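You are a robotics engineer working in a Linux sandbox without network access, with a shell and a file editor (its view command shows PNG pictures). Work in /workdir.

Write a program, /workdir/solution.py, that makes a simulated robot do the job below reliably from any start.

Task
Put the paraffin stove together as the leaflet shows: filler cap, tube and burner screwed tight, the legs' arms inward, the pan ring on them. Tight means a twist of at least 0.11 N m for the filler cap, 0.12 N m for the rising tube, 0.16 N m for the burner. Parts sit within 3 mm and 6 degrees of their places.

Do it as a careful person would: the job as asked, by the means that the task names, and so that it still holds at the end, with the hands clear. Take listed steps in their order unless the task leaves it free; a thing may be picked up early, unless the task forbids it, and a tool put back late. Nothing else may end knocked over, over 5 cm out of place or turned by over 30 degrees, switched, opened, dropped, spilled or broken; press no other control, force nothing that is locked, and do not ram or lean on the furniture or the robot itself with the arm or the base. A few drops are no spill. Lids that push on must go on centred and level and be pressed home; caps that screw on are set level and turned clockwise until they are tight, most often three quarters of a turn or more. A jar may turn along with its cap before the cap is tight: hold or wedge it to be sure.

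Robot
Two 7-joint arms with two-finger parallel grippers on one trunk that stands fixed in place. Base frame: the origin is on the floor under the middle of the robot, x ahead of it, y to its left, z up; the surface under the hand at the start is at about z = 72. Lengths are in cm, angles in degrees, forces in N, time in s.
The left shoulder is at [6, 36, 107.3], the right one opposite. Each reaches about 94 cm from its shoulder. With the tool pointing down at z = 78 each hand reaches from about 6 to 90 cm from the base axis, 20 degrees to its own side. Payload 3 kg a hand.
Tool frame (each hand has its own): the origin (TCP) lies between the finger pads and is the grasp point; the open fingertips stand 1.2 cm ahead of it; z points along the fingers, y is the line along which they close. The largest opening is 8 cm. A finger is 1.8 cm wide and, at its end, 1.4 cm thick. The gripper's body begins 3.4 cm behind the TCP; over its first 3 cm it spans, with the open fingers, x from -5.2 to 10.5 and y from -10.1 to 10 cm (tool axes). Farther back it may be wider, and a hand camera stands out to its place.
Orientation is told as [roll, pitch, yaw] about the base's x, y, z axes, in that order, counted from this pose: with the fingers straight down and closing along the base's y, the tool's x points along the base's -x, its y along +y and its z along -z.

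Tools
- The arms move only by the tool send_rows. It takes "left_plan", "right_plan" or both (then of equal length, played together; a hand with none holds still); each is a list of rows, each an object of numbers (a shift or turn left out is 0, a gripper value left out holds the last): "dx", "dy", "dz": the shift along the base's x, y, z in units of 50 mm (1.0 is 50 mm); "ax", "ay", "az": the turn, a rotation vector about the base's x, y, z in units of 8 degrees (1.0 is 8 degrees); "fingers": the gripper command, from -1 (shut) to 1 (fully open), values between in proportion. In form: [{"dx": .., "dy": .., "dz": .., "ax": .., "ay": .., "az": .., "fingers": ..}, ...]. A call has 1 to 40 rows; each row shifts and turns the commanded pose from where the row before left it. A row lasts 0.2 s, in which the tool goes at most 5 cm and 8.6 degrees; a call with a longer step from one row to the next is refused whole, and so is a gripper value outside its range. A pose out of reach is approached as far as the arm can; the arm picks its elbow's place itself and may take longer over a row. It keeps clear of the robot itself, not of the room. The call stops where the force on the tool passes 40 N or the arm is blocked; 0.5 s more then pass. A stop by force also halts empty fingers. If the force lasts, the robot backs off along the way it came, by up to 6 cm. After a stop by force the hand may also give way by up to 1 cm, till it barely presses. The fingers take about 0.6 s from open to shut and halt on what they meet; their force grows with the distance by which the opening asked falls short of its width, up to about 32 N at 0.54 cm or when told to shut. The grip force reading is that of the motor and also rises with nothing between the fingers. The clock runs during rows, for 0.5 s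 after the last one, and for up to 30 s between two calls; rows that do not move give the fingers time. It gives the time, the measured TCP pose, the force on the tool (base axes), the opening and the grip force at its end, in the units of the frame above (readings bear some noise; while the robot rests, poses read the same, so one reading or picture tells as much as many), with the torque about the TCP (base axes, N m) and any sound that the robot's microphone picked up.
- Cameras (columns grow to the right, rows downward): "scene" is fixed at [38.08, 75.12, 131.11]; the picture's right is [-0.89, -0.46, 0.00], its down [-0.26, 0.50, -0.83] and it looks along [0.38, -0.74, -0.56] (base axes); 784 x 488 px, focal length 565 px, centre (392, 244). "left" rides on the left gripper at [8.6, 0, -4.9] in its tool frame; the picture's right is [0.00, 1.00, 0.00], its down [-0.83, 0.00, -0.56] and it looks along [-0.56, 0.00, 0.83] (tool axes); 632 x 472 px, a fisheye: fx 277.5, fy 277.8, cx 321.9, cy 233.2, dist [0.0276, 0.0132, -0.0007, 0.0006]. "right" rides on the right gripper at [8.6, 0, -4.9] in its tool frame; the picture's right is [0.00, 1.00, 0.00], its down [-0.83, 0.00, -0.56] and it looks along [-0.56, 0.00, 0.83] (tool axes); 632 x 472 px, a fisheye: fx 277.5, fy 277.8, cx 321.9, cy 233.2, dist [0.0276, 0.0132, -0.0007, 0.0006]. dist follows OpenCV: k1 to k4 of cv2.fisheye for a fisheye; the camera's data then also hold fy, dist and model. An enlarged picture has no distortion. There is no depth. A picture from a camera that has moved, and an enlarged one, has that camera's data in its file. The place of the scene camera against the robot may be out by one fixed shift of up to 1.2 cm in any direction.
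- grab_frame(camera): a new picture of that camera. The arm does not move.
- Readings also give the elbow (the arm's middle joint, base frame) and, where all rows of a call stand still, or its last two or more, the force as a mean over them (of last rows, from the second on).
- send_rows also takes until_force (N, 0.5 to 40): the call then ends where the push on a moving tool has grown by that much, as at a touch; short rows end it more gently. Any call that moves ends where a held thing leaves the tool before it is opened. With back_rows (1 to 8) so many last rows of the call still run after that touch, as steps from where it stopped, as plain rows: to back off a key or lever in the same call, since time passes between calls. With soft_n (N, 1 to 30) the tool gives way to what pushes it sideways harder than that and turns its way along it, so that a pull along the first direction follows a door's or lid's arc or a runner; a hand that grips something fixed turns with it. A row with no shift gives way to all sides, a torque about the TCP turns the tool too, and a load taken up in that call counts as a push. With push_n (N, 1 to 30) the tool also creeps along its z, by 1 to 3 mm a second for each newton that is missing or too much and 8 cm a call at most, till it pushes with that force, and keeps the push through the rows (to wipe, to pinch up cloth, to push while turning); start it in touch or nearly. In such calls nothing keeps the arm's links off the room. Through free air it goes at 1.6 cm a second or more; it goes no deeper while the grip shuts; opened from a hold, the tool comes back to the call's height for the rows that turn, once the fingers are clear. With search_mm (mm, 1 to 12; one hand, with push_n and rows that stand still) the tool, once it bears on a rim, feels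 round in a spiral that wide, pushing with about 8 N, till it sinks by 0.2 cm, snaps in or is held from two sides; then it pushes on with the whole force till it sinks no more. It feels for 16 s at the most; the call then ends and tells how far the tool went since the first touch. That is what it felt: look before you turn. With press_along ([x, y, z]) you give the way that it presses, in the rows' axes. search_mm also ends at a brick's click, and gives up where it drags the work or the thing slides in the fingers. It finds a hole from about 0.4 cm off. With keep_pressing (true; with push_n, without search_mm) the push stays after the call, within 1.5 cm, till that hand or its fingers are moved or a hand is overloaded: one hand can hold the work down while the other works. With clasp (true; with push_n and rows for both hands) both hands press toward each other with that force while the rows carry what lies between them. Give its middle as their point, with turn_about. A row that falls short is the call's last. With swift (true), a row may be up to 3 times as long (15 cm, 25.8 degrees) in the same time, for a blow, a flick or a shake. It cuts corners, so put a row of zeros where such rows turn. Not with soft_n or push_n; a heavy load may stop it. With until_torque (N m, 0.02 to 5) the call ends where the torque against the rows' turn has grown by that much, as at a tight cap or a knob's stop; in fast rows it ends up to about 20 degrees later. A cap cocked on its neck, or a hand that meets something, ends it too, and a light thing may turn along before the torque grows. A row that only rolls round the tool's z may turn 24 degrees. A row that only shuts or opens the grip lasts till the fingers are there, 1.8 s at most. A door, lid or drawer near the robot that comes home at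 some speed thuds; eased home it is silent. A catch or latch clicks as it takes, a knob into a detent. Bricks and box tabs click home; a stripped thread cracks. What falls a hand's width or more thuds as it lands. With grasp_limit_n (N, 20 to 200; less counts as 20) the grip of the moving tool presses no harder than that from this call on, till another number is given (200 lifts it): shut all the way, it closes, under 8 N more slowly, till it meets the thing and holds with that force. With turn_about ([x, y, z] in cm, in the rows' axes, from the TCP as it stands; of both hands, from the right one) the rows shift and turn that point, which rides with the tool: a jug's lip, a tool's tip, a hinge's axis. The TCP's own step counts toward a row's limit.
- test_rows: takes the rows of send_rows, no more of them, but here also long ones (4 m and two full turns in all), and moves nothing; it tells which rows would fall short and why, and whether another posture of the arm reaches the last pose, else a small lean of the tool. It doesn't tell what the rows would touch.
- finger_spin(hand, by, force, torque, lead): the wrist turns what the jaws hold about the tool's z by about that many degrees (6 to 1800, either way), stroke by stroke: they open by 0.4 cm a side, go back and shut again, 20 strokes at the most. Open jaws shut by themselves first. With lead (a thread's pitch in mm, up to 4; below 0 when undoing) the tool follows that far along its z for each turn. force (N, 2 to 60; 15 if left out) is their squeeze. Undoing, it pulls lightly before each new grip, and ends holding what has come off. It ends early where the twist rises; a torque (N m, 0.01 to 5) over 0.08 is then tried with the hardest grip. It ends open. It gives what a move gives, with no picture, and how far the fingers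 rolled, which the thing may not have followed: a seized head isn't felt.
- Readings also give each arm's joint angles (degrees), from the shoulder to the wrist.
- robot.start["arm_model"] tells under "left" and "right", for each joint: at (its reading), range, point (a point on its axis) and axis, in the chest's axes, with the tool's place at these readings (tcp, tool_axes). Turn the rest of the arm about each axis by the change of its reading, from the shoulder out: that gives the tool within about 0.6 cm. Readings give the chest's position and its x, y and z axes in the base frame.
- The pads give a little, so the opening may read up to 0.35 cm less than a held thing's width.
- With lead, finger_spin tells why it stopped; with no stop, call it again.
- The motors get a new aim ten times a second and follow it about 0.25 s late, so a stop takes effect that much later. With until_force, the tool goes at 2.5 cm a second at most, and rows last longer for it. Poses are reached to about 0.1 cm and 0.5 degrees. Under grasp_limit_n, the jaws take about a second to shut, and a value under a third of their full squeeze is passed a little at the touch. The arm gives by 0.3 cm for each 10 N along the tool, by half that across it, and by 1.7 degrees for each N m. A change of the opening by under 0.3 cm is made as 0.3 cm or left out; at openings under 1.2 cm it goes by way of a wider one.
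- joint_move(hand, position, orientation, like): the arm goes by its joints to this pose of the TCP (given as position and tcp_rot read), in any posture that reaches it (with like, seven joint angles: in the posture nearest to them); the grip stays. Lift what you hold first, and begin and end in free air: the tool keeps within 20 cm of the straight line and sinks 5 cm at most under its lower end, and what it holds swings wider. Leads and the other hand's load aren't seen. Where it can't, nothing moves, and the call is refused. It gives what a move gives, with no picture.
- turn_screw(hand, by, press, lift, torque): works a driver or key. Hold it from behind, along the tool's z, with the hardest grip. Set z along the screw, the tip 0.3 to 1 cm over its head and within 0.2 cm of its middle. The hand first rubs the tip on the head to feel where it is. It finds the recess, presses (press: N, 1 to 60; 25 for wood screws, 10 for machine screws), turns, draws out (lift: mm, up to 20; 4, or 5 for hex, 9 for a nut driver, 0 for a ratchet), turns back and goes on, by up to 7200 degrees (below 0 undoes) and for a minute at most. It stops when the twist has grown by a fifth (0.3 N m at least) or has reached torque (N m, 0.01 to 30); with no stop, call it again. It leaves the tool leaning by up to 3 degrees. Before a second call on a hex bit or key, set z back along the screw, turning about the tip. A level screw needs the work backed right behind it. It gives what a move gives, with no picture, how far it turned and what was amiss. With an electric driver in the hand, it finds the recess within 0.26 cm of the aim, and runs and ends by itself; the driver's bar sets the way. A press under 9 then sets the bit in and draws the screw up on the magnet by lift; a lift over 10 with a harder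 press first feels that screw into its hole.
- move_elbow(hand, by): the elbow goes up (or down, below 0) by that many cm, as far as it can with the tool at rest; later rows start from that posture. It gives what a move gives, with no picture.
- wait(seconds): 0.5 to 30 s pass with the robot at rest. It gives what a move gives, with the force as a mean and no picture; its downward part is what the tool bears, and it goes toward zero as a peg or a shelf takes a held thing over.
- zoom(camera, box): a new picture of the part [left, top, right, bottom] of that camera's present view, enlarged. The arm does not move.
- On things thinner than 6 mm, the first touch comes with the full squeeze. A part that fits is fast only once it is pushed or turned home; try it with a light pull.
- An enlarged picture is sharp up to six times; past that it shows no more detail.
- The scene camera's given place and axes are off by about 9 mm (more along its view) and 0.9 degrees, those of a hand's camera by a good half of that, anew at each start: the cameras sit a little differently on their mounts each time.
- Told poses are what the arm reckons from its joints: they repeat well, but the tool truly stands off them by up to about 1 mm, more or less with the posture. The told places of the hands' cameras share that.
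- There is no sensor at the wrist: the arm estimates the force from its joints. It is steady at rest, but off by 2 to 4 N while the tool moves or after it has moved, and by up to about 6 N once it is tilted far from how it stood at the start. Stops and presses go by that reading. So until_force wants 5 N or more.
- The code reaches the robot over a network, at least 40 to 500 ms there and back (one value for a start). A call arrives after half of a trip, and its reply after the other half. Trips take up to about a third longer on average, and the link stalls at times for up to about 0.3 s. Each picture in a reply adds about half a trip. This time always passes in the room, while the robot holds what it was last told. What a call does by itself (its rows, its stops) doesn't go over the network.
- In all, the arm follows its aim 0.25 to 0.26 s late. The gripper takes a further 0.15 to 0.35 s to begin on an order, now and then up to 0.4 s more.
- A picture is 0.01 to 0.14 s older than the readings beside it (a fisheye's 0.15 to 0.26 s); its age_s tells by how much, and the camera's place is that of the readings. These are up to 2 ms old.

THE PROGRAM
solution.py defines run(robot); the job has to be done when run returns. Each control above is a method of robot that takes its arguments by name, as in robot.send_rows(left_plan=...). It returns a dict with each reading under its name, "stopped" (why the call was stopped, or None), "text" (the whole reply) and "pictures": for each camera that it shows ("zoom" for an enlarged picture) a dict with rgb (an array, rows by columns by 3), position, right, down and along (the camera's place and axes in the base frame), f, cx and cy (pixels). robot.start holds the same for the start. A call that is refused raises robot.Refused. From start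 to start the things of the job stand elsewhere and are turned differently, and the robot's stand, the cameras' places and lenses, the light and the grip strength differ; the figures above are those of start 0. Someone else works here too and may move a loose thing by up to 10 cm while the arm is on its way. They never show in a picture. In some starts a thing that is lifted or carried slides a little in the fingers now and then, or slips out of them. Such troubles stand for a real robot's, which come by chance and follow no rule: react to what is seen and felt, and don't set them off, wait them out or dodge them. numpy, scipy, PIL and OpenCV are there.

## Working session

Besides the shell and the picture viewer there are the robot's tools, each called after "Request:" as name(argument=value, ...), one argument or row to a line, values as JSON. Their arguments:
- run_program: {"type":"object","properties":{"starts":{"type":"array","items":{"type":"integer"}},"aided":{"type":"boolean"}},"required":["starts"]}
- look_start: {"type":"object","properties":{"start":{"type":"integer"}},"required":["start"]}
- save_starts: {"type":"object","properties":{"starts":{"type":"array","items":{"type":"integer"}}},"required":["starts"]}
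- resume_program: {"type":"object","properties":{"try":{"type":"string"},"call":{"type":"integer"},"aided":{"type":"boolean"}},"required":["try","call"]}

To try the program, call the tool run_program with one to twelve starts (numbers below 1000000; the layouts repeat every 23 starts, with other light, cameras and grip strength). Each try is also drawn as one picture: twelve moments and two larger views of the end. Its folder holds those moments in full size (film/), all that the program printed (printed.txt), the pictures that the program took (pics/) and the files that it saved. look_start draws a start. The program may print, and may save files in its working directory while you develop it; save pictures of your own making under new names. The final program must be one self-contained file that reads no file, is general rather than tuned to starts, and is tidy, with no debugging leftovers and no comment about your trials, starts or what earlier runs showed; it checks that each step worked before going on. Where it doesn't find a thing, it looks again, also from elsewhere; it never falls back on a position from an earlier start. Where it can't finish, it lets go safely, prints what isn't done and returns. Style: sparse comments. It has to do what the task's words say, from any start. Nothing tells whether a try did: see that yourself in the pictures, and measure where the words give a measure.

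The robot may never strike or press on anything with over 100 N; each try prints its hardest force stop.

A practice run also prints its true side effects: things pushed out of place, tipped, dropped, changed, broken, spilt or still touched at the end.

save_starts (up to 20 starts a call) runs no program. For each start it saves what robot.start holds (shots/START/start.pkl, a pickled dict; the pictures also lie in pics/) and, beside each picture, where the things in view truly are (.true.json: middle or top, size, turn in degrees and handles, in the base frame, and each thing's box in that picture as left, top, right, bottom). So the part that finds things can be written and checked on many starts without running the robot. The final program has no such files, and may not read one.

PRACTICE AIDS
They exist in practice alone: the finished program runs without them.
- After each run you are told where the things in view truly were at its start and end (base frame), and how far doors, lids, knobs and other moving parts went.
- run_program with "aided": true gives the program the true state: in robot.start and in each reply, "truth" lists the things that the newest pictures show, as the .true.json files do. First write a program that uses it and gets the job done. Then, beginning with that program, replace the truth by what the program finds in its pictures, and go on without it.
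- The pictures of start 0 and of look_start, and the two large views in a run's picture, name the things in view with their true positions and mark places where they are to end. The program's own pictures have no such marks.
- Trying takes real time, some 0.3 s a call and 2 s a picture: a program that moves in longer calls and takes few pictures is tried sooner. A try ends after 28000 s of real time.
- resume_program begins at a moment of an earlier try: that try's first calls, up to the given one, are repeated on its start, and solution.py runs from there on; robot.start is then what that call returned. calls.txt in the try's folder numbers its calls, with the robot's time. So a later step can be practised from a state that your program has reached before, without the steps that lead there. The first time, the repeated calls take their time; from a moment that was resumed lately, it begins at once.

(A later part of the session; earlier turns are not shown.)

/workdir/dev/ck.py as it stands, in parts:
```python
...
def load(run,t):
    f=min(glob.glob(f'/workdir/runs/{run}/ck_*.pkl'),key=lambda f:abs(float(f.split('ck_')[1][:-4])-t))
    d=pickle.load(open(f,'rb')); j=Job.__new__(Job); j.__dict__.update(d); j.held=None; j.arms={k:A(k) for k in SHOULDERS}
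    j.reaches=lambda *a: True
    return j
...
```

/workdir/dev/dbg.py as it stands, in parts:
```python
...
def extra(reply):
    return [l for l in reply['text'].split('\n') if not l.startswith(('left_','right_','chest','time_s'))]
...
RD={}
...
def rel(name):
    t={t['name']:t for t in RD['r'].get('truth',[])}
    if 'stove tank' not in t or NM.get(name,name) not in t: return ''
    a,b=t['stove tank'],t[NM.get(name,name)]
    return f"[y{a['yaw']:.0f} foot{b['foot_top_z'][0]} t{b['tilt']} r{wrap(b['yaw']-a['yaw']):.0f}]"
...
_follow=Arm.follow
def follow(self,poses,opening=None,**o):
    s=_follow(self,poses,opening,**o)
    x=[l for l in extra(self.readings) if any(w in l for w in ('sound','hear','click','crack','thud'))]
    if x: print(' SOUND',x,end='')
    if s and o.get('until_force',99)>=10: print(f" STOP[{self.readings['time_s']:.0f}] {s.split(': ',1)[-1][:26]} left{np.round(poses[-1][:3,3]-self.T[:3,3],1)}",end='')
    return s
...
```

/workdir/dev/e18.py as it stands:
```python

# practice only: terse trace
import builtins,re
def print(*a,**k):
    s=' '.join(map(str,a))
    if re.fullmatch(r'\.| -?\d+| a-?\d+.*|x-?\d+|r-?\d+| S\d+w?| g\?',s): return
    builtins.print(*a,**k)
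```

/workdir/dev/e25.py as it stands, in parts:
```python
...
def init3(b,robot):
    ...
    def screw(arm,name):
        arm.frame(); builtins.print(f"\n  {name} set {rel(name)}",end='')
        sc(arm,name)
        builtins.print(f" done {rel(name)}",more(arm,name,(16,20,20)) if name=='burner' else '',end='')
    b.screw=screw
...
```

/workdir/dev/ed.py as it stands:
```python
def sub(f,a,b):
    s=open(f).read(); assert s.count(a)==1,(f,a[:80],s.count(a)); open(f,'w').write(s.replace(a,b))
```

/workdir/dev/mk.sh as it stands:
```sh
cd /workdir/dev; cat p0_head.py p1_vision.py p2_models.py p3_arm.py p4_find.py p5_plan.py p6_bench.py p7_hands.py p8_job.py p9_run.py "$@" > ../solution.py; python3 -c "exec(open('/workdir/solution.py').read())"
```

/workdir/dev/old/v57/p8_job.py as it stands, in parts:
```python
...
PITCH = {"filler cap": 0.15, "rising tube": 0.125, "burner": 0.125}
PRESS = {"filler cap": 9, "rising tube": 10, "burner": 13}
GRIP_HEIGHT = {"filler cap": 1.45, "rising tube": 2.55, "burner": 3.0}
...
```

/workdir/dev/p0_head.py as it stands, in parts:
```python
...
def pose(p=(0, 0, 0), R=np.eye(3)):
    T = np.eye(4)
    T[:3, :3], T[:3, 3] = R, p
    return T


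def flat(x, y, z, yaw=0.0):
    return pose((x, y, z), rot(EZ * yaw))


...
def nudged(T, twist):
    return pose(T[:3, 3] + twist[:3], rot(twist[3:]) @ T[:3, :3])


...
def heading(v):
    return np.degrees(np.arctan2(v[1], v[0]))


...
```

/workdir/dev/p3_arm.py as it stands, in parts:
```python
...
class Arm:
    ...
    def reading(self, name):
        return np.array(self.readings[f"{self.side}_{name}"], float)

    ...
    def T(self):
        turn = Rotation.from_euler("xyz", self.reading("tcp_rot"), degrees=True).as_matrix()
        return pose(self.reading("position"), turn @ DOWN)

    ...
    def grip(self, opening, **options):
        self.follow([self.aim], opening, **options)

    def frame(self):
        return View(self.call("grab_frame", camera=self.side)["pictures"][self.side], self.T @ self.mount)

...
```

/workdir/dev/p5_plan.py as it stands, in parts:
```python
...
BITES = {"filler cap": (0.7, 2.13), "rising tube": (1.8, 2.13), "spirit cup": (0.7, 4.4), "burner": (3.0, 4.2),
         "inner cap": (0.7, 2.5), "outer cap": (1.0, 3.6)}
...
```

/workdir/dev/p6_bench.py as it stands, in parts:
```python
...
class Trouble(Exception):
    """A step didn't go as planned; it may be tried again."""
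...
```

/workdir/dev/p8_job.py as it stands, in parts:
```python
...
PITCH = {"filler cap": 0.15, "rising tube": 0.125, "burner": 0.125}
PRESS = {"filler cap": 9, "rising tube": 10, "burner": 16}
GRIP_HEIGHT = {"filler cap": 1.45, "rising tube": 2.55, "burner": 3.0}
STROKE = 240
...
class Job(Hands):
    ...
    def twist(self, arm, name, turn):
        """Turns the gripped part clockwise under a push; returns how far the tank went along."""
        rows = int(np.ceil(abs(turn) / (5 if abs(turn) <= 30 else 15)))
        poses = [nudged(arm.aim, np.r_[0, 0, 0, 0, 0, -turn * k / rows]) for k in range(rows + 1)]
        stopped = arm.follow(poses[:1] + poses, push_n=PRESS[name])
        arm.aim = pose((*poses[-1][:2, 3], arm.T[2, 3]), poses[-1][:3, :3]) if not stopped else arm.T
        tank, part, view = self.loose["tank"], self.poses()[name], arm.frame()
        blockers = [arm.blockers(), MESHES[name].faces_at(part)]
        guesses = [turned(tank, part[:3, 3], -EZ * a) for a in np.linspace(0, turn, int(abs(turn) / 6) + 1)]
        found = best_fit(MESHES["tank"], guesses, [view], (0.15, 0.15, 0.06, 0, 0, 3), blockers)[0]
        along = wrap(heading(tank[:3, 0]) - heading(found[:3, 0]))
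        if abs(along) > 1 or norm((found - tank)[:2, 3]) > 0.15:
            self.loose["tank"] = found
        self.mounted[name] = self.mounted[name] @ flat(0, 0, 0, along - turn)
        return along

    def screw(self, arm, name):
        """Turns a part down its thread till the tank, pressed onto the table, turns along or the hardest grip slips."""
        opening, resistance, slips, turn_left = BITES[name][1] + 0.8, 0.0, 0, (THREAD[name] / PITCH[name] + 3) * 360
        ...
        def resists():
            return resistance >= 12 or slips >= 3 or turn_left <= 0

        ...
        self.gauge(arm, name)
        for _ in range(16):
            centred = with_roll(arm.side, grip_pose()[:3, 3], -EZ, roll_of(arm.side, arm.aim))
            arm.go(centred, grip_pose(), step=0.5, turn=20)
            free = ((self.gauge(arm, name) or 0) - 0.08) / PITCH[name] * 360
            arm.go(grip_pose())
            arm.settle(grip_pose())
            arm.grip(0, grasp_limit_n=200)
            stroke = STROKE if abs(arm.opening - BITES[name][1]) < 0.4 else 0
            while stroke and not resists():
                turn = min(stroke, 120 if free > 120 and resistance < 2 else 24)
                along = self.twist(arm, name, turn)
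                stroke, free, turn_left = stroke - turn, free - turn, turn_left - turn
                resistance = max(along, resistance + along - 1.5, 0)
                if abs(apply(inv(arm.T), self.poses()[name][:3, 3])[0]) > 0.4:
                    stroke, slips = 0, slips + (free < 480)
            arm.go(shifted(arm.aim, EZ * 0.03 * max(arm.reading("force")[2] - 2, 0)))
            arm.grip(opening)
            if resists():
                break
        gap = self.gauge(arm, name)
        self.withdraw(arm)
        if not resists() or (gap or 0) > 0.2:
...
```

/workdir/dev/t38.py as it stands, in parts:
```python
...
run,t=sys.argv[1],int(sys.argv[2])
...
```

Request:
resume_program(
  try="077_start306",
  call=417,
  aided=true,
)

```text
start 306: the program ran to its end; ended at 748 s after 136 calls; force stops 1, the hardest at 40 N; side effects: none; picture: runs/078_start306/film.png
truly, at the start (base frame, cm): stove tank middle [72.4, 8.8, 76.0], turned -27.0 degrees; stove leg middle [71.4, -7.9, 80.8], turned -78.0 degrees; stove leg middle [76.8, -6.7, 80.8], turned -78.0 degrees; stove leg middle [82.2, -5.6, 80.8], turned -78.0 degrees; pan ring middle [72.1, -25.9, 72.4], turned 118.0 degrees; spirit cup middle [69.2, 30.6, 72.6], turned 67.0 degrees; inner burner cap middle [58.9, 22.1, 72.6], turned 179.0 degrees; outer burner cap middle [81.1, 43.7, 72.9], turned -12.0 degrees; filler cap middle [72.4, 40.5, 72.7], turned 168.0 degrees; rising tube middle [76.5, 27.4, 73.1], turned 82.0 degrees; burner middle [63.3, 39.7, 74.0], turned -34.0 degrees; sheave middle [61.5, -56.5, 72.8], turned -90.0 degrees; sheave middle [61.5, -66.5, 72.8], turned -90.0 degrees; middle plate middle [72.0, -59.3, 73.6], turned -90.0 degrees
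truly, at the end (base frame, cm): stove tank middle [75.5, 8.6, 76.0], turned -111.0 degrees; stove leg middle [71.4, -7.9, 80.8], turned -78.0 degrees; stove leg middle [76.8, -6.7, 80.8], turned -78.0 degrees; stove leg middle [82.2, -5.6, 80.8], turned -78.0 degrees; pan ring middle [72.1, -25.9, 72.4], turned 118.0 degrees; spirit cup middle [74.9, 9.5, 83.0], turned 15.0 degrees; inner burner cap middle [58.9, 22.1, 72.6], turned 179.0 degrees; outer burner cap middle [81.1, 43.7, 72.9], turned -12.0 degrees; filler cap middle [70.9, 11.0, 79.9], turned 55.0 degrees; rising tube middle [74.9, 9.5, 81.4], turned 26.0 degrees; burner middle [74.9, 9.5, 84.7], turned -102.0 degrees; sheave middle [61.5, -56.5, 72.8], turned -90.0 degrees

  burner set [y-77 foot83.2 t0 r28]
 g0.37 g0.47 |120 a0 [y-77 83.2 r-93] o-1,-1,2.93 F-4,1,16 w4.11 |120 a0 [y-77 83.1 r147] o-2,0,2.83 F-1,-1,17 w4.11
 g0.49 |120 a-0 [y-77 83.1 r27] o0,-1,2.92 F-4,2,16 w4.14 |120 a-0 [y-77 83.0 r-93] o-2,0,2.85 F-2,0,14 w4.14 g0.3 |120 a-0 [y-77 83.0 r144] o1,-1,2.85 F-1,3,15 w4.05 |120 a0 [y-77 82.9 r23] o-0,0,2.77 F-6,3,16 w4.02
 g0.23 |120 a-0 [y-77 82.9 r-97] o-1,-0,2.92 F1,3,14 w4.14 |120 a-0 [y-77 82.9 r143] o-1,-0,2.84 F-0,2,14 w4.14 g0.2 |120 a-0 [y-77 82.8 r23] o0,-1,2.94 F-4,4,16 w4.02 |120 a-0 [y-77 82.8 r-97] o-1,0,2.85 F-4,2,15 w4.02
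 g0.1 |24 a-0 [y-77 82.8 r-121] o0,0,3.02 F-5,5,17 w4.14 |24 a-0 [y-77 82.8 r-145] o0,-0,2.94 F-6,4,16 w4.14 |24 a-0 [y-77 82.8 r-169] o0,-0,2.92 F-4,2,15 w4.14 |24 a0 [y-77 82.7 r167] o0,-1,2.88 F-3,1,14 w4.14 |24 a-0 [y-77 82.7 r143] o0,-1,2.84 F-2,3,14 w4.14 |24 a-0 [y-77 82.7 r119] o0,-0,2.84 F-2,3,15 w4.14 |24 a-0 [y-77 82.7 r95] o0,-1,2.81 F-3,1,15 w4.14 |24 a-0 [y-77 82.7 r71] o-1,-0,2.75 F-5,3,16 w4.14 |24 a-0 [y-77 82.7 r47] o-1,-0,2.74 F-5,3,16 w4.14 |24 a-0 [y-77 82.7 r23] o-1,0,2.70 F-4,4,16 w4.14 g-0.03 STOP[712] the force on the tool pass left[-0.2  0.   0.1] |24 a7 [y-84 82.7 r108] o1,-0,2.97 F-0,-2,-0 w4.14 |24 a0 [y-84 82.7 r84] o1,-0,2.95 F-7,2,16 w4.14 |24 a-0 [y-84 82.7 r60] o1,-0,2.91 F-8,3,16 w4.14 |24 a0 [y-84 82.7 r36] o1,-1,2.90 F-8,1,15 w4.14 |24 a0 [y-84 82.7 r15] o2,-1,2.80 F-3,2,14 w4.17 |24 a10 [y-94 82.7 r11] o1,-0,2.59 F-1,-3,15 w4.14 |24 a16 [y-110 82.7 r9] o0,0,2.45 F1,-1,16 w4.05
 g-0.03 done [y-111 foot82.7 t0 r9]The stove is assembled.
TRUE
```

View /workdir/dev/m3.png

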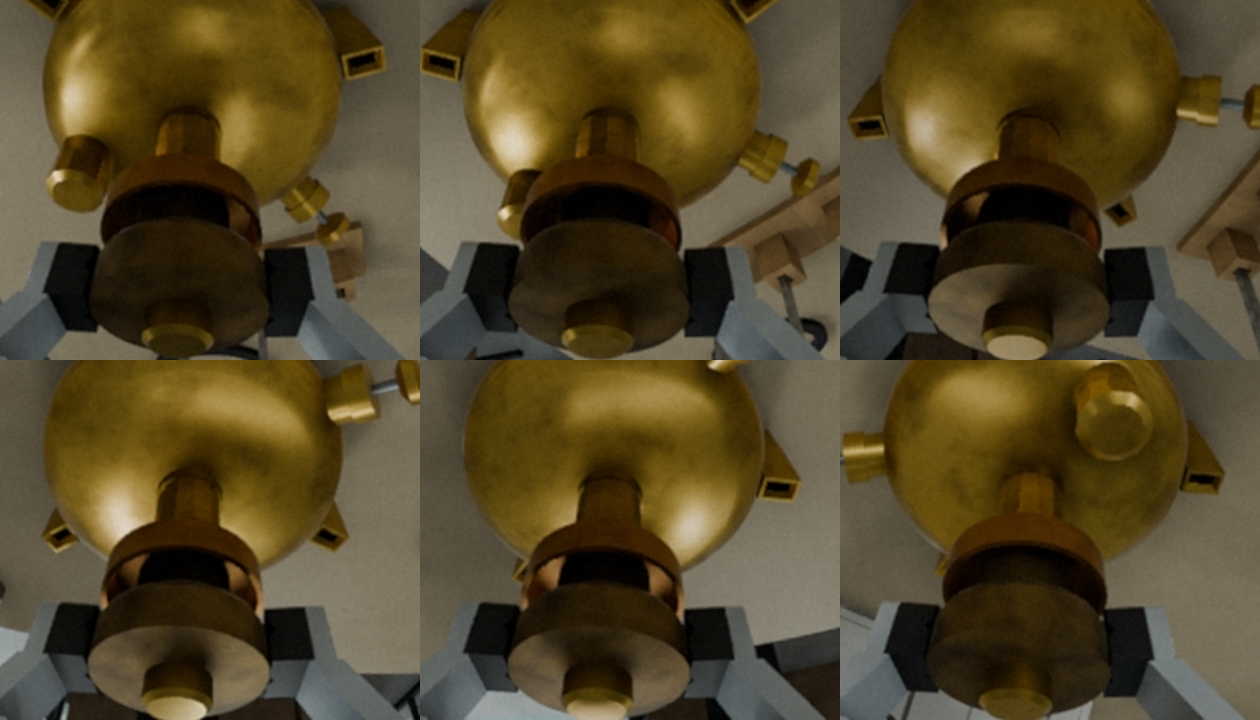

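```bash
cd /workdir/dev; cat > e27.py <<'EOF'
# practice only: the regrip at the burner's seat, step by step
def run(robot):
    r=dict(robot.start); RD['r']=r; arm=Arm(robot,'left',r)
    def st(tag):
        arm.frame(); t={t['name']:t for t in r['truth']}
        builtins.print(tag,r['time_s'],rel('burner'),'cup',rel('spirit cup'),'tube',rel('rising tube'),'p',arm.T[:3,3].round(2),'F',arm.reading('force'),'T',arm.reading('ft_torque'),'w',arm.opening,arm.squeeze,'q7',arm.reading('joint angles')[6])
    st('start')
    arm.grip(0,grasp_limit_n=200); st('gripped')
    for k in range(3):
        poses=[nudged(arm.aim,np.r_[0,0,0,0,0,-24*i/5]) for i in range(6)]
        s=arm.follow(poses[:1]+poses,push_n=P_TEST); builtins.print(s, extra(r) if s else '')
        arm.aim=pose((*poses[-1][:2,3],arm.T[2,3]),poses[-1][:3,:3]) if not s else arm.T
        st('turned')
P_TEST=16
EOF
sh mk.sh dbg.py e11.py e18.py e27.py
```

```text
(no output)
```

Request:
resume_program(
  try="077_start306",
  call=536,
  aided=true,
)

```text
start 306: the program ran to its end; ended at 728 s after 10 calls; force stops 0; side effects: ps burner is still touched; picture: runs/079_start306/film.png
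truly, at the start (base frame, cm): stove tank middle [72.4, 8.8, 76.0], turned -27.0 degrees; stove leg middle [71.4, -7.9, 80.8], turned -78.0 degrees; stove leg middle [76.8, -6.7, 80.8], turned -78.0 degrees; stove leg middle [82.2, -5.6, 80.8], turned -78.0 degrees; pan ring middle [72.1, -25.9, 72.4], turned 118.0 degrees; spirit cup middle [69.2, 30.6, 72.6], turned 67.0 degrees; inner burner cap middle [58.9, 22.1, 72.6], turned 179.0 degrees; outer burner cap middle [81.1, 43.7, 72.9], turned -12.0 degrees; filler cap middle [72.4, 40.5, 72.7], turned 168.0 degrees; rising tube middle [76.5, 27.4, 73.1], turned 82.0 degrees; burner middle [63.3, 39.7, 74.0], turned -34.0 degrees; sheave middle [61.5, -56.5, 72.8], turned -90.0 degrees; sheave middle [61.5, -66.5, 72.8], turned -90.0 degrees; middle plate middle [72.0, -59.3, 73.6], turned -90.0 degrees
truly, at the end (base frame, cm): stove tank middle [76.0, 8.6, 76.0], turned -97.0 degrees; stove leg middle [71.4, -7.9, 80.8], turned -78.0 degrees; stove leg middle [76.8, -6.7, 80.8], turned -78.0 degrees; stove leg middle [82.2, -5.6, 80.8], turned -78.0 degrees; pan ring middle [72.1, -25.9, 72.4], turned 118.0 degrees; spirit cup middle [75.2, 9.4, 83.0], turned 33.0 degrees; inner burner cap middle [58.9, 22.1, 72.6], turned 179.0 degrees; outer burner cap middle [81.1, 43.7, 72.9], turned -12.0 degrees; filler cap middle [71.0, 9.8, 79.9], turned 69.0 degrees; rising tube middle [75.3, 9.4, 81.4], turned 40.0 degrees; burner middle [75.3, 9.4, 84.7], turned -92.0 degrees; leg holder middle [77.3, -8.1, 73.8], turned -78.0 degrees; leaflet middle [105.4, 6.4, 85.3], turned -90.0 degrees; sheave middle [61.5, -56.5, 72.8], turned -90.0 degrees
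start 719.4 [y-78 foot82.7 t0 r34] cup [y-78 foot82.4 t0 r129] tube [y-78 foot79.0 t0 r137] p [74.58  9.45 85.72] F [ 1.6  0.  -0.5] T [-0.05  0.22  0.08] w 5.04 0.2 q7 69.5
gripped 721.5 [y-78 foot82.7 t0 r35] cup [y-78 foot82.4 t0 r129] tube [y-78 foot79.0 t0 r137] p [74.59  9.44 85.73] F [ 1.2 -0.1  1.2] T [-0.02  0.15  0.11] w 4.11 23.1 q7 70.0
None 
turned 723.7 [y-80 foot82.7 t0 r15] cup [y-80 foot82.4 t0 r129] tube [y-80 foot79.0 t0 r136] p [74.78  9.47 85.58] F [-1.2  1.5 13.3] T [-0.02 -0.1   0.42] w 4.14 23.1 q7 48.5
None 
turned 725.9 [y-85 foot82.7 t0 r9] cup [y-85 foot82.4 t0 r129] tube [y-85 foot79.0 t0 r137] p [74.69  9.46 85.35] F [-3.2  0.5 17. ] T [0.28 0.04 0.54] w 4.11 23.3 q7 27.1
None 
turned 728.2 [y-97 foot82.7 t0 r5] cup [y-97 foot82.4 t0 r130] tube [y-97 foot79.0 t0 r137] p [74.79  9.48 85.33] F [-0.1  2.3 15.6] T [0.2  0.14 0.38] w 4.05 21.9 q7 5.1
```

```bash
cd /workdir/runs; head -3 078_start306/calls.txt; awk '$2>698 && $2<720' 078_start306/calls.txt | awk '{printf "%s:%s:%s ", $1,$2,substr($4,1,4)}'; echo; ls 078_start306/pics | grep left.png | tail -12 | tr '\n' ' '; python3 - <<'EOF'
import json,glob,numpy as np
for run,lo in (('078_start306',-10),('077_start306',None)):
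    fs=sorted(glob.glob(f'/workdir/runs/{run}/pics/*left.json'))
    fs=[f for f in fs if 'true' not in f]
    fs=fs[-10:] if lo else fs[-8:]
    print(run)
    for f in fs:
        d=json.load(open(f)); r=d['right']; print(f[-13:],d.get('time_s'),np.round(d['position'],2),'right heading',round(np.degrees(np.arctan2(r[1],r[0])),1))
EOF
```

```text
1 0.1 s grab_frame
2 0.3 s grab_frame
3 0.5 s grab_frame
519:698.8:send 520:700.8:send 521:704.0:send 522:704.1:zoom 523:704.7:zoom 524:705.9:send 525:706.7:send 526:707.5:send 527:708.4:send 528:710.1:send 529:711.9:send 530:712.1:grab 531:714.5:send 532:714.6:grab 533:717.0:send 534:717.1:grab 535:719.6:send 536:719.8:grab 
561_left.png 563_left.png 565_left.png 567_left.png 569_left.png 581_left.png 584_left.png 586_left.png 588_left.png 590_left.png 592_left.png 594_left.png 078_start306
565_left.json None [82.24 13.15 90.67] right heading -65.4
567_left.json None [83.02  9.72 90.63] right heading -89.2
569_left.json None [82.32  6.22 90.61] right heading -113.1
581_left.json None [66.88  5.76 90.53] right heading 116.8
584_left.json None [66.02  9.2  90.49] right heading 92.9
586_left.json None [66.58 12.7  90.41] right heading 69.0
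588_left.json None [68.64 15.69 90.44] right heading 44.7
590_left.json None [71.58 17.57 90.3 ] right heading 21.2
592_left.json None [75.29 18.12 90.13] right heading -2.7
594_left.json None [78.72 17.27 90.03] right heading -26.2
077_start306
578_left.json None [82.96  7.77 90.46] right heading -102.4
590_left.json None [67.22  5.21 90.28] right heading 120.4
608_left.json None [66.26 11.77 90.76] right heading 74.3
610_left.json None [67.93 14.96 90.67] right heading 50.4
621_left.json None [66.04 10.62 90.73] right heading 82.0
624_left.json None [67.29 13.99 90.57] right heading 58.2
635_left.json None [66.05  9.5  90.78] right heading 89.6
637_left.json None [66.78 12.92 90.62] right heading 66.0
```

```bash
cd /workdir/dev; cat > e27.py <<'EOF'
# practice only: the regrip at the burner's seat, step by step
def run(robot):
    r=dict(robot.start); RD['r']=r; arm=Arm(robot,'left',r)
    def st(tag):
        arm.frame(); t={t['name']:t for t in r['truth']}
        builtins.print(tag,r['time_s'],rel('burner'),'cup',rel('spirit cup'),'p',arm.T[:3,3].round(2),'hd %.0f'%heading(arm.T[:3,0]),'F',arm.reading('force'),'T',arm.reading('ft_torque'),'w',arm.opening,arm.squeeze)
    st('start')
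    arm.grip(0,grasp_limit_n=200); st('gripped')
    for k in range(3):
        poses=[nudged(arm.aim,np.r_[0,0,0,0,0,-24*i/5]) for i in range(6)]
        s=_follow(arm,poses[:1]+poses,push_n=P_TEST); builtins.print(s, extra(r))
        arm.aim=pose((*poses[-1][:2,3],arm.T[2,3]),poses[-1][:3,:3]) if not s else arm.T
        st('turned')
P_TEST=16
EOF
sh mk.sh dbg.py e11.py e18.py e27.py
```

```text
(no output)
```

Request:
resume_program(
  try="078_start306",
  call=527,
  aided=true,
)

```text
start 306: the program ran to its end; ended at 717 s after 10 calls; force stops 0; side effects: ps burner is still touched; picture: runs/080_start306/film.png
truly, at the start (base frame, cm): stove tank middle [72.4, 8.8, 76.0], turned -27.0 degrees; stove leg middle [71.4, -7.9, 80.8], turned -78.0 degrees; stove leg middle [76.8, -6.7, 80.8], turned -78.0 degrees; stove leg middle [82.2, -5.6, 80.8], turned -78.0 degrees; pan ring middle [72.1, -25.9, 72.4], turned 118.0 degrees; spirit cup middle [69.2, 30.6, 72.6], turned 67.0 degrees; inner burner cap middle [58.9, 22.1, 72.6], turned 179.0 degrees; outer burner cap middle [81.1, 43.7, 72.9], turned -12.0 degrees; filler cap middle [72.4, 40.5, 72.7], turned 168.0 degrees; rising tube middle [76.5, 27.4, 73.1], turned 82.0 degrees; burner middle [63.3, 39.7, 74.0], turned -34.0 degrees; sheave middle [61.5, -56.5, 72.8], turned -90.0 degrees; sheave middle [61.5, -66.5, 72.8], turned -90.0 degrees; middle plate middle [72.0, -59.3, 73.6], turned -90.0 degrees
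truly, at the end (base frame, cm): stove tank middle [75.4, 8.7, 76.0], turned -101.0 degrees; stove leg middle [71.4, -7.9, 80.8], turned -78.0 degrees; stove leg middle [76.8, -6.7, 80.8], turned -78.0 degrees; stove leg middle [82.2, -5.6, 80.8], turned -78.0 degrees; pan ring middle [72.1, -25.9, 72.4], turned 118.0 degrees; spirit cup middle [74.6, 9.6, 83.0], turned 28.0 degrees; inner burner cap middle [58.9, 22.1, 72.6], turned 179.0 degrees; outer burner cap middle [81.1, 43.7, 72.9], turned -12.0 degrees; filler cap middle [70.5, 10.4, 79.9], turned 64.0 degrees; rising tube middle [74.7, 9.5, 81.4], turned 35.0 degrees; burner middle [74.7, 9.5, 84.7], turned -93.0 degrees; leg holder middle [77.3, -8.1, 73.8], turned -78.0 degrees; leaflet middle [105.4, 6.4, 85.3], turned -90.0 degrees; sheave middle [61.5, -56.5, 72.8], turned -90.0 degrees
start 708.4 [y-77 foot82.7 t0 r23] cup [y-77 foot82.4 t0 r129] p [74.53  9.57 85.82] hd -145 F [ 0.8 -0.4  0.9] T [-0.03  0.14  0.  ] w 5.04 0.2
gripped 710.5 [y-77 foot82.7 t0 r23] cup [y-77 foot82.4 t0 r129] p [74.53  9.55 85.83] hd -145 F [ 0.4 -0.3  1.2] T [-0.01  0.11  0.  ] w 4.14 22.6
None ["left joints allow a turn about the tool's z of: [260.0, -100.0]"]
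turned 712.7 [y-78 foot82.7 t0 r15] cup [y-78 foot82.4 t0 r129] p [74.65  9.52 85.49] hd -168 F [-1.1 -0.5 11.6] T [0.07 0.15 0.25] w 4.05 20.3
None ["left joints allow a turn about the tool's z of: [240.0, -130.0]"]
turned 714.9 [y-89 foot82.7 t0 r9] cup [y-89 foot82.4 t0 r130] p [74.74  9.45 85.14] hd 168 F [-1.2 -1.2 14. ] T [0.29 0.23 0.46] w 4.17 23.4
None ["left joints allow a turn about the tool's z of: [210.0, -150.0]"]
turned 717.1 [y-101 foot82.7 t0 r8] cup [y-101 foot82.4 t0 r129] p [74.71  9.47 84.86] hd 144 F [-1.1  0.2 14.6] T [0.03 0.17 0.43] w 4.2 23.3
```

```bash
cd /workdir/dev; grep -l "force on the tool pass" /workdir/runs/*/printed.txt | tr '\n' ' '; echo; python3 - <<'EOF'
exec(open('ed.py').read())
sub('p8_job.py','"rising tube": 10, "burner": 16}','"rising tube": 10, "burner": 13}')
sub('p8_job.py','''        self.mounted[name] = self.mounted[name] @ flat(0, 0, 0, along - turn)
        return along
''','''        self.mounted[name] = self.mounted[name] @ flat(0, 0, 0, along - turn)
        if stopped:
            raise Trouble(stopped)
        return along
''')
sub('p8_job.py','''            stroke = STROKE if abs(arm.opening - BITES[name][1]) < 0.4 else 0
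            while stroke and not resists():
                turn = min(stroke, 120 if free > 120 and resistance < 2 else 24)
                along = self.twist(arm, name, turn)
''','''            stroke = STROKE if abs(arm.opening - BITES[name][1]) < 0.4 else 0
            # A jolt also moves the tank, so no single twist may settle the matter.
            resistance = min(resistance, 5)
            while stroke and not resists():
                turn = min(stroke, 120 if free > 120 and resistance < 2 else 24)
                along = min(self.twist(arm, name, turn), 7)
''')
s=open('e25.py').read().replace("(16,20,20)","(13,)")
s+='''
_init4=Job.__init__
def init4(b,robot):
    _init4(b,robot); tw=b.twist; L=[]
    def twist(arm,name,turn):
        a=tw(arm,name,turn); L.append(a)
        if abs(a)>1.5: builtins.print(f" a{a:.0f}",end='')
        return a
    b.twist=twist
Job.__init__=init4
'''
open('e28.py','w').write(s)
EOF
sed -n '/def screw/,/self.tight.add/p' p8_job.py; sh mk.sh dbg.py e11.py e18.py e28.py
```

```text
/workdir/runs/016_start7/printed.txt /workdir/runs/042_start26/printed.txt /workdir/runs/077_start306/printed.txt /workdir/runs/078_start306/printed.txt 
    def screw(self, arm, name):
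        """Turns a part down its thread till the tank, pressed onto the table, turns along or the hardest grip slips."""
        opening, resistance, slips, turn_left = BITES[name][1] + 0.8, 0.0, 0, (THREAD[name] / PITCH[name] + 3) * 360

        def grip_pose(above=0.0):
            T = self.poses()[name]
            G = with_roll(arm.side, T[:3, 3] + EZ * (GRIP_HEIGHT[name] + above), -EZ, ROLL_RANGE[arm.side][1] - 35)
            return nudged(G, np.r_[0, 0, 0, 0, 0, wrap(heading(T[:3, 0]) - heading(G[:3, 0]), 30)])

        def resists():
            return resistance >= 12 or slips >= 3 or turn_left <= 0

        self.travel(arm, grip_pose(4), opening)
        self.gauge(arm, name)
        for _ in range(16):
            centred = with_roll(arm.side, grip_pose()[:3, 3], -EZ, roll_of(arm.side, arm.aim))
            arm.go(centred, grip_pose(), step=0.5, turn=20)
            free = ((self.gauge(arm, name) or 0) - 0.08) / PITCH[name] * 360
            arm.go(grip_pose())
            arm.settle(grip_pose())
            arm.grip(0, grasp_limit_n=200)
            stroke = STROKE if abs(arm.opening - BITES[name][1]) < 0.4 else 0
            # A jolt also moves the tank, so no single twist may settle the matter.
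            resistance = min(resistance, 5)
            while stroke and not resists():
                turn = min(stroke, 120 if free > 120 and resistance < 2 else 24)
                along = min(self.twist(arm, name, turn), 7)
                stroke, free, turn_left = stroke - turn, free - turn, turn_left - turn
                resistance = max(along, resistance + along - 1.5, 0)
                if abs(apply(inv(arm.T), self.poses()[name][:3, 3])[0]) > 0.4:
                    stroke, slips = 0, slips + (free < 480)
            arm.go(shifted(arm.aim, EZ * 0.03 * max(arm.reading("force")[2] - 2, 0)))
            arm.grip(opening)
            if resists():
                break
        gap = self.gauge(arm, name)
        self.withdraw(arm)
        if not resists() or (gap or 0) > 0.2:
            raise Trouble(f"the {name} didn't come tight")
        self.tight.add(name)
```

Request:
run_program(
  starts=[306,301,233,234,235,236],
  aided=true,
)

```text
start 306: the program ran to its end; ended at 807 s after 604 calls; force stops 0; side effects: none; picture: runs/081_start306/film.png
truly, at the start (base frame, cm): stove tank middle [72.4, 8.8, 76.0], turned -27.0 degrees; stove leg middle [71.4, -7.9, 80.8], turned -78.0 degrees; stove leg middle [76.8, -6.7, 80.8], turned -78.0 degrees; stove leg middle [82.2, -5.6, 80.8], turned -78.0 degrees; pan ring middle [72.1, -25.9, 72.4], turned 118.0 degrees; spirit cup middle [69.2, 30.6, 72.6], turned 67.0 degrees; inner burner cap middle [58.9, 22.1, 72.6], turned 179.0 degrees; outer burner cap middle [81.1, 43.7, 72.9], turned -12.0 degrees; filler cap middle [72.4, 40.5, 72.7], turned 168.0 degrees; rising tube middle [76.5, 27.4, 73.1], turned 82.0 degrees; burner middle [63.3, 39.7, 74.0], turned -34.0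 degrees; sheave middle [61.5, -56.5, 72.8], turned -90.0 degrees; sheave middle [61.5, -66.5, 72.8], turned -90.0 degrees; middle plate middle [72.0, -59.3, 73.6], turned -90.0 degrees
truly, at the end (base frame, cm): stove tank middle [74.6, 8.1, 76.0], turned -132.0 degrees; stove leg middle [71.4, -7.9, 80.8], turned -78.0 degrees; stove leg middle [76.8, -6.7, 80.8], turned -78.0 degrees; stove leg middle [82.2, -5.6, 80.8], turned -78.0 degrees; pan ring middle [72.1, -25.9, 72.4], turned 118.0 degrees; spirit cup middle [74.4, 9.1, 83.0], turned 14.0 degrees; inner burner cap middle [58.9, 22.1, 72.6], turned 179.0 degrees; outer burner cap middle [81.1, 43.7, 72.9], turned -12.0 degrees; filler cap middle [71.1, 12.0, 79.9], turned 34.0 degrees; rising tube middle [74.4, 9.1, 81.4], turned 16.0 degrees; burner middle [74.4, 9.1, 84.7], turned -112.0 degrees; sheave middle [61.5, -56.5, 72.8], turned -90.0 degrees

[57] tank l c0 0/0>71,11,72 L76
[87] filler l c0 0/0>69,7,80 L91 F23 H86 C94
  filler cap set [y-27 foot79.7 t0 r165] a2 a4 a2 a2 a2 a5 a5 a4 a3 a4 a6 done [y-65 foot79.2 t0 r165] 
[305] rising l c5 39/52>74,10,80 L81 H73 C76
  rising tube set [y-65 foot79.5 t0 r147] a3 a3 a6 a4 a10 done [y-94 foot79.0 t0 r147] 
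[540] spirit l c0 0/0>74,9,82 L82 H83 C81
[580] burner l c0 0/0>74,9,83 L86 H79 C78
  burner set [y-93 foot83.2 t0 r44] a6 a8 a15 done [y-123 foot82.7 t0 r19] 13N:8 T0.62 dz-0.32 r19>20The stove is assembled.
TRUE

start 301: the program ran to its end; ended at 876 s after 656 calls; force stops 0; side effects: none; picture: runs/081_start301/film.png
truly, at the start (base frame, cm): stove tank middle [79.4, 4.9, 76.0], turned 19.0 degrees; stove leg middle [72.1, -12.7, 80.8], turned -80.0 degrees; stove leg middle [77.5, -11.8, 80.8], turned -80.0 degrees; stove leg middle [82.9, -10.9, 80.8], turned -80.0 degrees; pan ring middle [85.1, -27.1, 72.4], turned -160.0 degrees; spirit cup middle [78.0, 21.5, 72.6], turned 101.0 degrees; inner burner cap middle [86.7, 28.3, 72.6], turned 112.0 degrees; outer burner cap middle [71.5, 23.7, 72.9], turned 178.0 degrees; filler cap middle [62.6, 15.5, 72.7], turned -170.0 degrees; rising tube middle [64.8, 27.8, 73.1], turned -117.0 degrees; burner middle [71.7, 32.2, 74.0], turned 17.0 degrees; leg holder middle [78.0, -13.2, 73.8], turned -80.0 degrees
truly, at the end (base frame, cm): stove tank middle [77.9, 7.7, 76.0], turned -112.0 degrees; stove leg middle [72.1, -12.7, 80.8], turned -80.0 degrees; stove leg middle [77.5, -11.8, 80.8], turned -80.0 degrees; stove leg middle [82.9, -10.9, 80.8], turned -80.0 degrees; pan ring middle [85.1, -27.1, 72.4], turned -160.0 degrees; spirit cup middle [77.3, 8.6, 83.0], turned 90.0 degrees; inner burner cap middle [86.7, 28.3, 72.6], turned 112.0 degrees; outer burner cap middle [71.5, 23.7, 72.9], turned 178.0 degrees; filler cap middle [73.3, 10.2, 79.9], turned 60.0 degrees; rising tube middle [77.3, 8.6, 81.4], turned 39.0 degrees; burner middle [77.3, 8.6, 84.7], turned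 -68.0 degrees

[56] tank l c1 0/0>71,9,72 L76
[90] filler l c1 18/18>72,5,80 L87 F22 H90 C89
  filler cap set [y19 foot79.7 t0 r172] a6 a3 a9 a3 a2 a2 a3 a2 a8 a4 a3 a10 done [y-40 foot79.2 t0 r172] 
[366] rising l c3 38/52>76,9,80 L75 STOP[369] the held thing left the to left[-0.1 -0.   0.1] TROUBLE[369] held thing left tool; commanded pose; !rising TROUBLE[369] rising tube slipped out of fingers;
[399] rising l c3 39/52>76,9,80 L81 H79 C84
  rising tube set [y-40 foot79.5 t0 r151] a2 a5 a5 a2 a11 a4 done [y-70 foot79.0 t0 r151]  STOP[606] the force on the tool chan left[ 0.   0.1 -1. ] -spirit TROUBLE[607] fingers met something beside spirit ;
[634] spirit l c1 0/0>76,9,82 L83 H82 C85
[673] burner l c0 0/0>76,9,83 L80 H79 C76
  burner set [y-71 foot83.2 t0 r58] a5 a14 a14 done [y-106 foot82.7 t0 r44] 13N:6 T0.41 dz-0.25 r44>44The stove is assembled.
TRUE

start 233: the program ran to its end; ended at 822 s after 600 calls; force stops 0; side effects: none; picture: runs/081_start233/film.png
truly, at the start (base frame, cm): stove tank middle [77.0, 6.7, 76.0], turned -91.0 degrees; stove leg middle [73.2, -5.1, 80.8], turned -92.0 degrees; stove leg middle [78.7, -5.3, 80.8], turned -92.0 degrees; stove leg middle [84.2, -5.5, 80.8], turned -92.0 degrees; pan ring middle [71.6, -27.0, 72.4], turned 130.0 degrees; spirit cup middle [61.6, 34.9, 72.6], turned -88.0 degrees; inner burner cap middle [86.6, 37.2, 72.6], turned 173.0 degrees; outer burner cap middle [68.9, 20.9, 72.9], turned 125.0 degrees; filler cap middle [61.7, 11.1, 72.7], turned 12.0 degrees; rising tube middle [81.9, 30.5, 73.1], turned 49.0 degrees; burner middle [64.5, 2.5, 74.0], turned 158.0 degrees; leg holder middle [79.0, -6.8, 73.8], turned -92.0 degrees
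truly, at the end (base frame, cm): stove tank middle [73.1, 10.2, 76.0], turned 102.0 degrees; stove leg middle [73.2, -5.1, 80.8], turned -92.0 degrees; stove leg middle [78.7, -5.3, 80.8], turned -92.0 degrees; stove leg middle [84.2, -5.5, 80.8], turned -92.0 degrees; pan ring middle [71.6, -27.0, 72.4], turned 130.0 degrees; spirit cup middle [74.1, 9.7, 83.0], turned 168.0 degrees; inner burner cap middle [86.6, 37.2, 72.6], turned 173.0 degrees; outer burner cap middle [68.9, 20.9, 72.9], turned 125.0 degrees; filler cap middle [78.3, 10.6, 79.9], turned -155.0 degrees; rising tube middle [74.1, 9.7, 81.4], turned 20.0 degrees; burner middle [74.1, 9.7, 84.7], turned 47.0 degrees; sheave middle [61.5, -61.5, 72.8], turned -90.0 degrees

[57] tank l c1 0/0>74,10,72 L74
[86] filler l c1 10/10>70,10,80 L87 F30 H91 C85
  filler cap set [y-91 foot79.7 t0 r104] a3 a2 a8 a2 a13 a21 done [y-142 foot79.2 t0 r104] 
[260] tank l c1 0/0>73,10,72 L79
[299] rising l c1 0/0>78,27,73 L78 H66
[336] rising l c5 42/48>73,10,80 L86 H81 C83
  rising tube set [y-141 foot79.5 t0 r-82] a9 a6 a5 a9 done [y-171 foot79.0 t0 r-81] 
[544] spirit l c0 0/0>74,10,82 L83 H81e(0,-2,0) C83
[592] burner r c2 26/26>74,10,83 L74 H77 C84
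  burner set [y-171 foot83.2 t0 r-36] a20 a18 a24 done [y125 foot82.7 t0 r-55] 13N:23 T0.22 dz0.01 r-55>-55The stove is assembled.
TRUE

start 234: the program ran to its end; ended at 849 s after 634 calls; force stops 0; side effects: none; picture: runs/081_start234/film.png
truly, at the start (base frame, cm): stove tank middle [80.7, 6.8, 76.0], turned -88.0 degrees; stove leg middle [75.3, -6.1, 80.8], turned -83.0 degrees; stove leg middle [80.8, -5.4, 80.8], turned -83.0 degrees; stove leg middle [86.2, -4.8, 80.8], turned -83.0 degrees; pan ring middle [79.4, -20.3, 72.4], turned 94.0 degrees; spirit cup middle [87.0, 45.2, 72.6], turned 107.0 degrees; inner burner cap middle [79.9, 18.5, 72.6], turned 93.0 degrees; outer burner cap middle [74.6, 43.5, 72.9], turned 57.0 degrees; filler cap middle [68.6, 26.3, 72.7], turned -149.0 degrees; rising tube middle [74.0, 19.9, 73.1], turned -129.0 degrees; burner middle [78.8, 32.0, 74.0], turned 104.0 degrees; leg holder middle [81.2, -6.8, 73.8], turned -83.0 degrees
truly, at the end (base frame, cm): stove tank middle [74.3, 6.7, 76.0], turned 137.0 degrees; stove leg middle [75.3, -6.1, 80.8], turned -83.0 degrees; stove leg middle [80.8, -5.4, 80.8], turned -83.0 degrees; stove leg middle [86.2, -4.8, 80.8], turned -83.0 degrees; pan ring middle [79.4, -20.3, 72.4], turned 94.0 degrees; spirit cup middle [75.3, 6.8, 83.0], turned 18.0 degrees; inner burner cap middle [79.9, 18.5, 72.6], turned 93.0 degrees; outer burner cap middle [74.6, 43.5, 72.9], turned 57.0 degrees; filler cap middle [78.3, 10.1, 79.9], turned 47.0 degrees; rising tube middle [75.4, 6.9, 81.4], turned 87.0 degrees; burner middle [75.4, 6.9, 84.7], turned -5.0 degrees; sheave middle [66.5, -56.5, 72.8], turned -90.0 degrees

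[59] tank l c0 0/0>74,9,72 L78
[92] filler l c0 0/0>70,9,80 L90 F20 H86 C78
  filler cap set [y-88 foot79.7 t0 r-91] a5 a4 a6 a4 a4 a2 a3 a4 done [y-123 foot79.2 t0 r-90] 
[298] rising l c7 0/0>64,21,73 L69 H86
[339] rising l c5 42/48>74,8,79 L86 H83 d0.1/6 C82
  rising tube set [y-123 foot79.5 t0 r-50] a3 a3 a6 a3 a2 a2 a8 a7 done [y-163 foot79.0 t0 r-51] 
[592] spirit l c2 18/18>75,7,82 L88 H85 C87 0.08,-0.17,0
[632] burner l c0 0/0>75,7,83 L82 H79 gap0.36 TROUBLE[648] burner didn't go home; H77 d0.5/0 C81
  burner set [y-162 foot83.2 t0 r-123] a12 a24 done [y161 foot82.7 t0 r-143] 13N:23 T0.24 dz-0.02 r-143>-143The stove is assembled.
TRUE

start 235: the program ran to its end; ended at 933 s after 576 calls; force stops 0; side effects: none; picture: runs/081_start235/film.png
truly, at the start (base frame, cm): stove tank middle [80.6, 9.8, 76.0], turned 14.0 degrees; stove leg middle [70.4, -3.3, 80.8], turned -120.0 degrees; stove leg middle [75.2, -6.0, 80.8], turned -120.0 degrees; stove leg middle [79.9, -8.8, 80.8], turned -120.0 degrees; pan ring middle [78.9, -24.2, 72.4], turned 47.0 degrees; spirit cup middle [87.3, 45.1, 72.6], turned 43.0 degrees; inner burner cap middle [85.8, 26.6, 72.6], turned -109.0 degrees; outer burner cap middle [80.3, 23.3, 72.9], turned 107.0 degrees; filler cap middle [81.2, 32.5, 72.7], turned -110.0 degrees; rising tube middle [65.4, 16.4, 73.1], turned 75.0 degrees; burner middle [75.6, 49.2, 74.0], turned -2.0 degrees; leg holder middle [74.6, -7.4, 73.8], turned -120.0 degrees
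truly, at the end (base frame, cm): stove tank middle [80.4, 12.8, 76.0], turned -114.0 degrees; stove leg middle [70.4, -3.3, 80.8], turned -120.0 degrees; stove leg middle [75.2, -6.0, 80.8], turned -120.0 degrees; stove leg middle [79.9, -8.8, 80.8], turned -120.0 degrees; pan ring middle [78.9, -24.2, 72.4], turned 47.0 degrees; spirit cup middle [80.0, 13.7, 83.0], turned -17.0 degrees; inner burner cap middle [85.8, 26.6, 72.6], turned -109.0 degrees; outer burner cap middle [81.0, 23.4, 72.9], turned 125.0 degrees; filler cap middle [76.0, 15.5, 79.9], turned 112.0 degrees; rising tube middle [79.9, 13.8, 81.4], turned 56.0 degrees; burner middle [79.9, 13.8, 84.7], turned -100.0 degrees; sheave middle [66.5, -56.5, 72.8], turned -90.0 degrees

[73] tank l c1 0/0>75,15,72 L81
[109] filler l c0 0/0>75,11,80 L86 F35 H89 C79
  filler cap set [y-6 foot79.7 t0 r-134] a11 a16 a4 done [y-37 foot79.2 t0 r-133]  -outer 
[320] rising l c4 10/10>63,27,73 L80 H81 d0.1/16 -rising
[367] rising l c3 38/52>78,14,80 L82 H84 C85
  rising tube set [y-37 foot79.5 t0 r170] a5 a4 a6 a12 done [y-65 foot79.0 t0 r170] 
[621] spirit l c2 18/18>79,14,82 L87 H88 C88
[670] burner l c0 0/0>79,14,83 L83 H75 C77
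  burner set [y-65 foot83.2 t0 r33] a3 a9 a23 done [y-102 foot82.7 t0 r14] 13N:12 T0.41 dz-0.21 r14>14The stove is assembled.
TRUE

start 236: the program ran to its end; ended at 821 s after 580 calls; force stops 0; side effects: none; picture: runs/081_start236/film.png
truly, at the start (base frame, cm): stove tank middle [80.0, 4.8, 76.0], turned 46.0 degrees; stove leg middle [62.3, -18.0, 80.8], turned -84.0 degrees; stove leg middle [67.8, -17.4, 80.8], turned -84.0 degrees; stove leg middle [73.3, -16.8, 80.8], turned -84.0 degrees; pan ring middle [69.4, -32.1, 72.4], turned 108.0 degrees; spirit cup middle [60.4, 8.9, 72.6], turned -60.0 degrees; inner burner cap middle [66.2, 16.4, 72.6], turned -44.0 degrees; outer burner cap middle [82.5, 20.0, 72.9], turned 15.0 degrees; filler cap middle [60.4, -3.1, 72.7], turned 155.0 degrees; rising tube middle [62.7, 32.4, 73.1], turned 40.0 degrees; burner middle [67.9, 22.6, 74.0], turned -35.0 degrees; leg holder middle [68.2, -18.8, 73.8], turned -84.0 degrees
truly, at the end (base frame, cm): stove tank middle [72.5, 3.4, 76.0], turned -66.0 degrees; stove leg middle [62.3, -18.0, 80.8], turned -84.0 degrees; stove leg middle [67.8, -17.4, 80.8], turned -84.0 degrees; stove leg middle [73.3, -16.8, 80.8], turned -84.0 degrees; pan ring middle [69.4, -32.1, 72.4], turned 108.0 degrees; spirit cup middle [71.5, 3.7, 83.0], turned -112.0 degrees; inner burner cap middle [66.2, 16.4, 72.6], turned -44.0 degrees; outer burner cap middle [82.5, 20.0, 72.9], turned 15.0 degrees; filler cap middle [67.6, 1.9, 79.9], turned 41.0 degrees; rising tube middle [71.5, 3.7, 81.4], turned 70.0 degrees; burner middle [71.5, 3.7, 84.7], turned -119.0 degrees
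 -filler
[57] tank l c0 0/0>70,6,72 L83
[97] filler r c1 10/10>73,3,80 L89 F31 H92 C89
  filler cap set [y47 foot79.7 t0 r107] a4 a4 a4 a10 done [y25 foot79.2 t0 r107] 
[274] rising l c3 38/52>72,7,80 L77 H76 C75
  rising tube set [y25 foot79.5 t0 r136] a2 a2 a3 a3 a3 a8 a3 a3 a2 a7 done [y-15 foot79.0 t0 r136] 
[528] tank r c0 0/0>71,4,72 L80
[566] spirit l c1 10/10>71,4,82 L90 H93 C91
[606] burner l c0 0/0>71,4,83 L89 H85 C84
  burner set [y-14 foot83.2 t0 r-36] a6 a14 a15 done [y-51 foot82.7 t0 r-53] 13N:14 T0.28 dz-0.33 r-53>-53The stove is assembled.
TRUE
```

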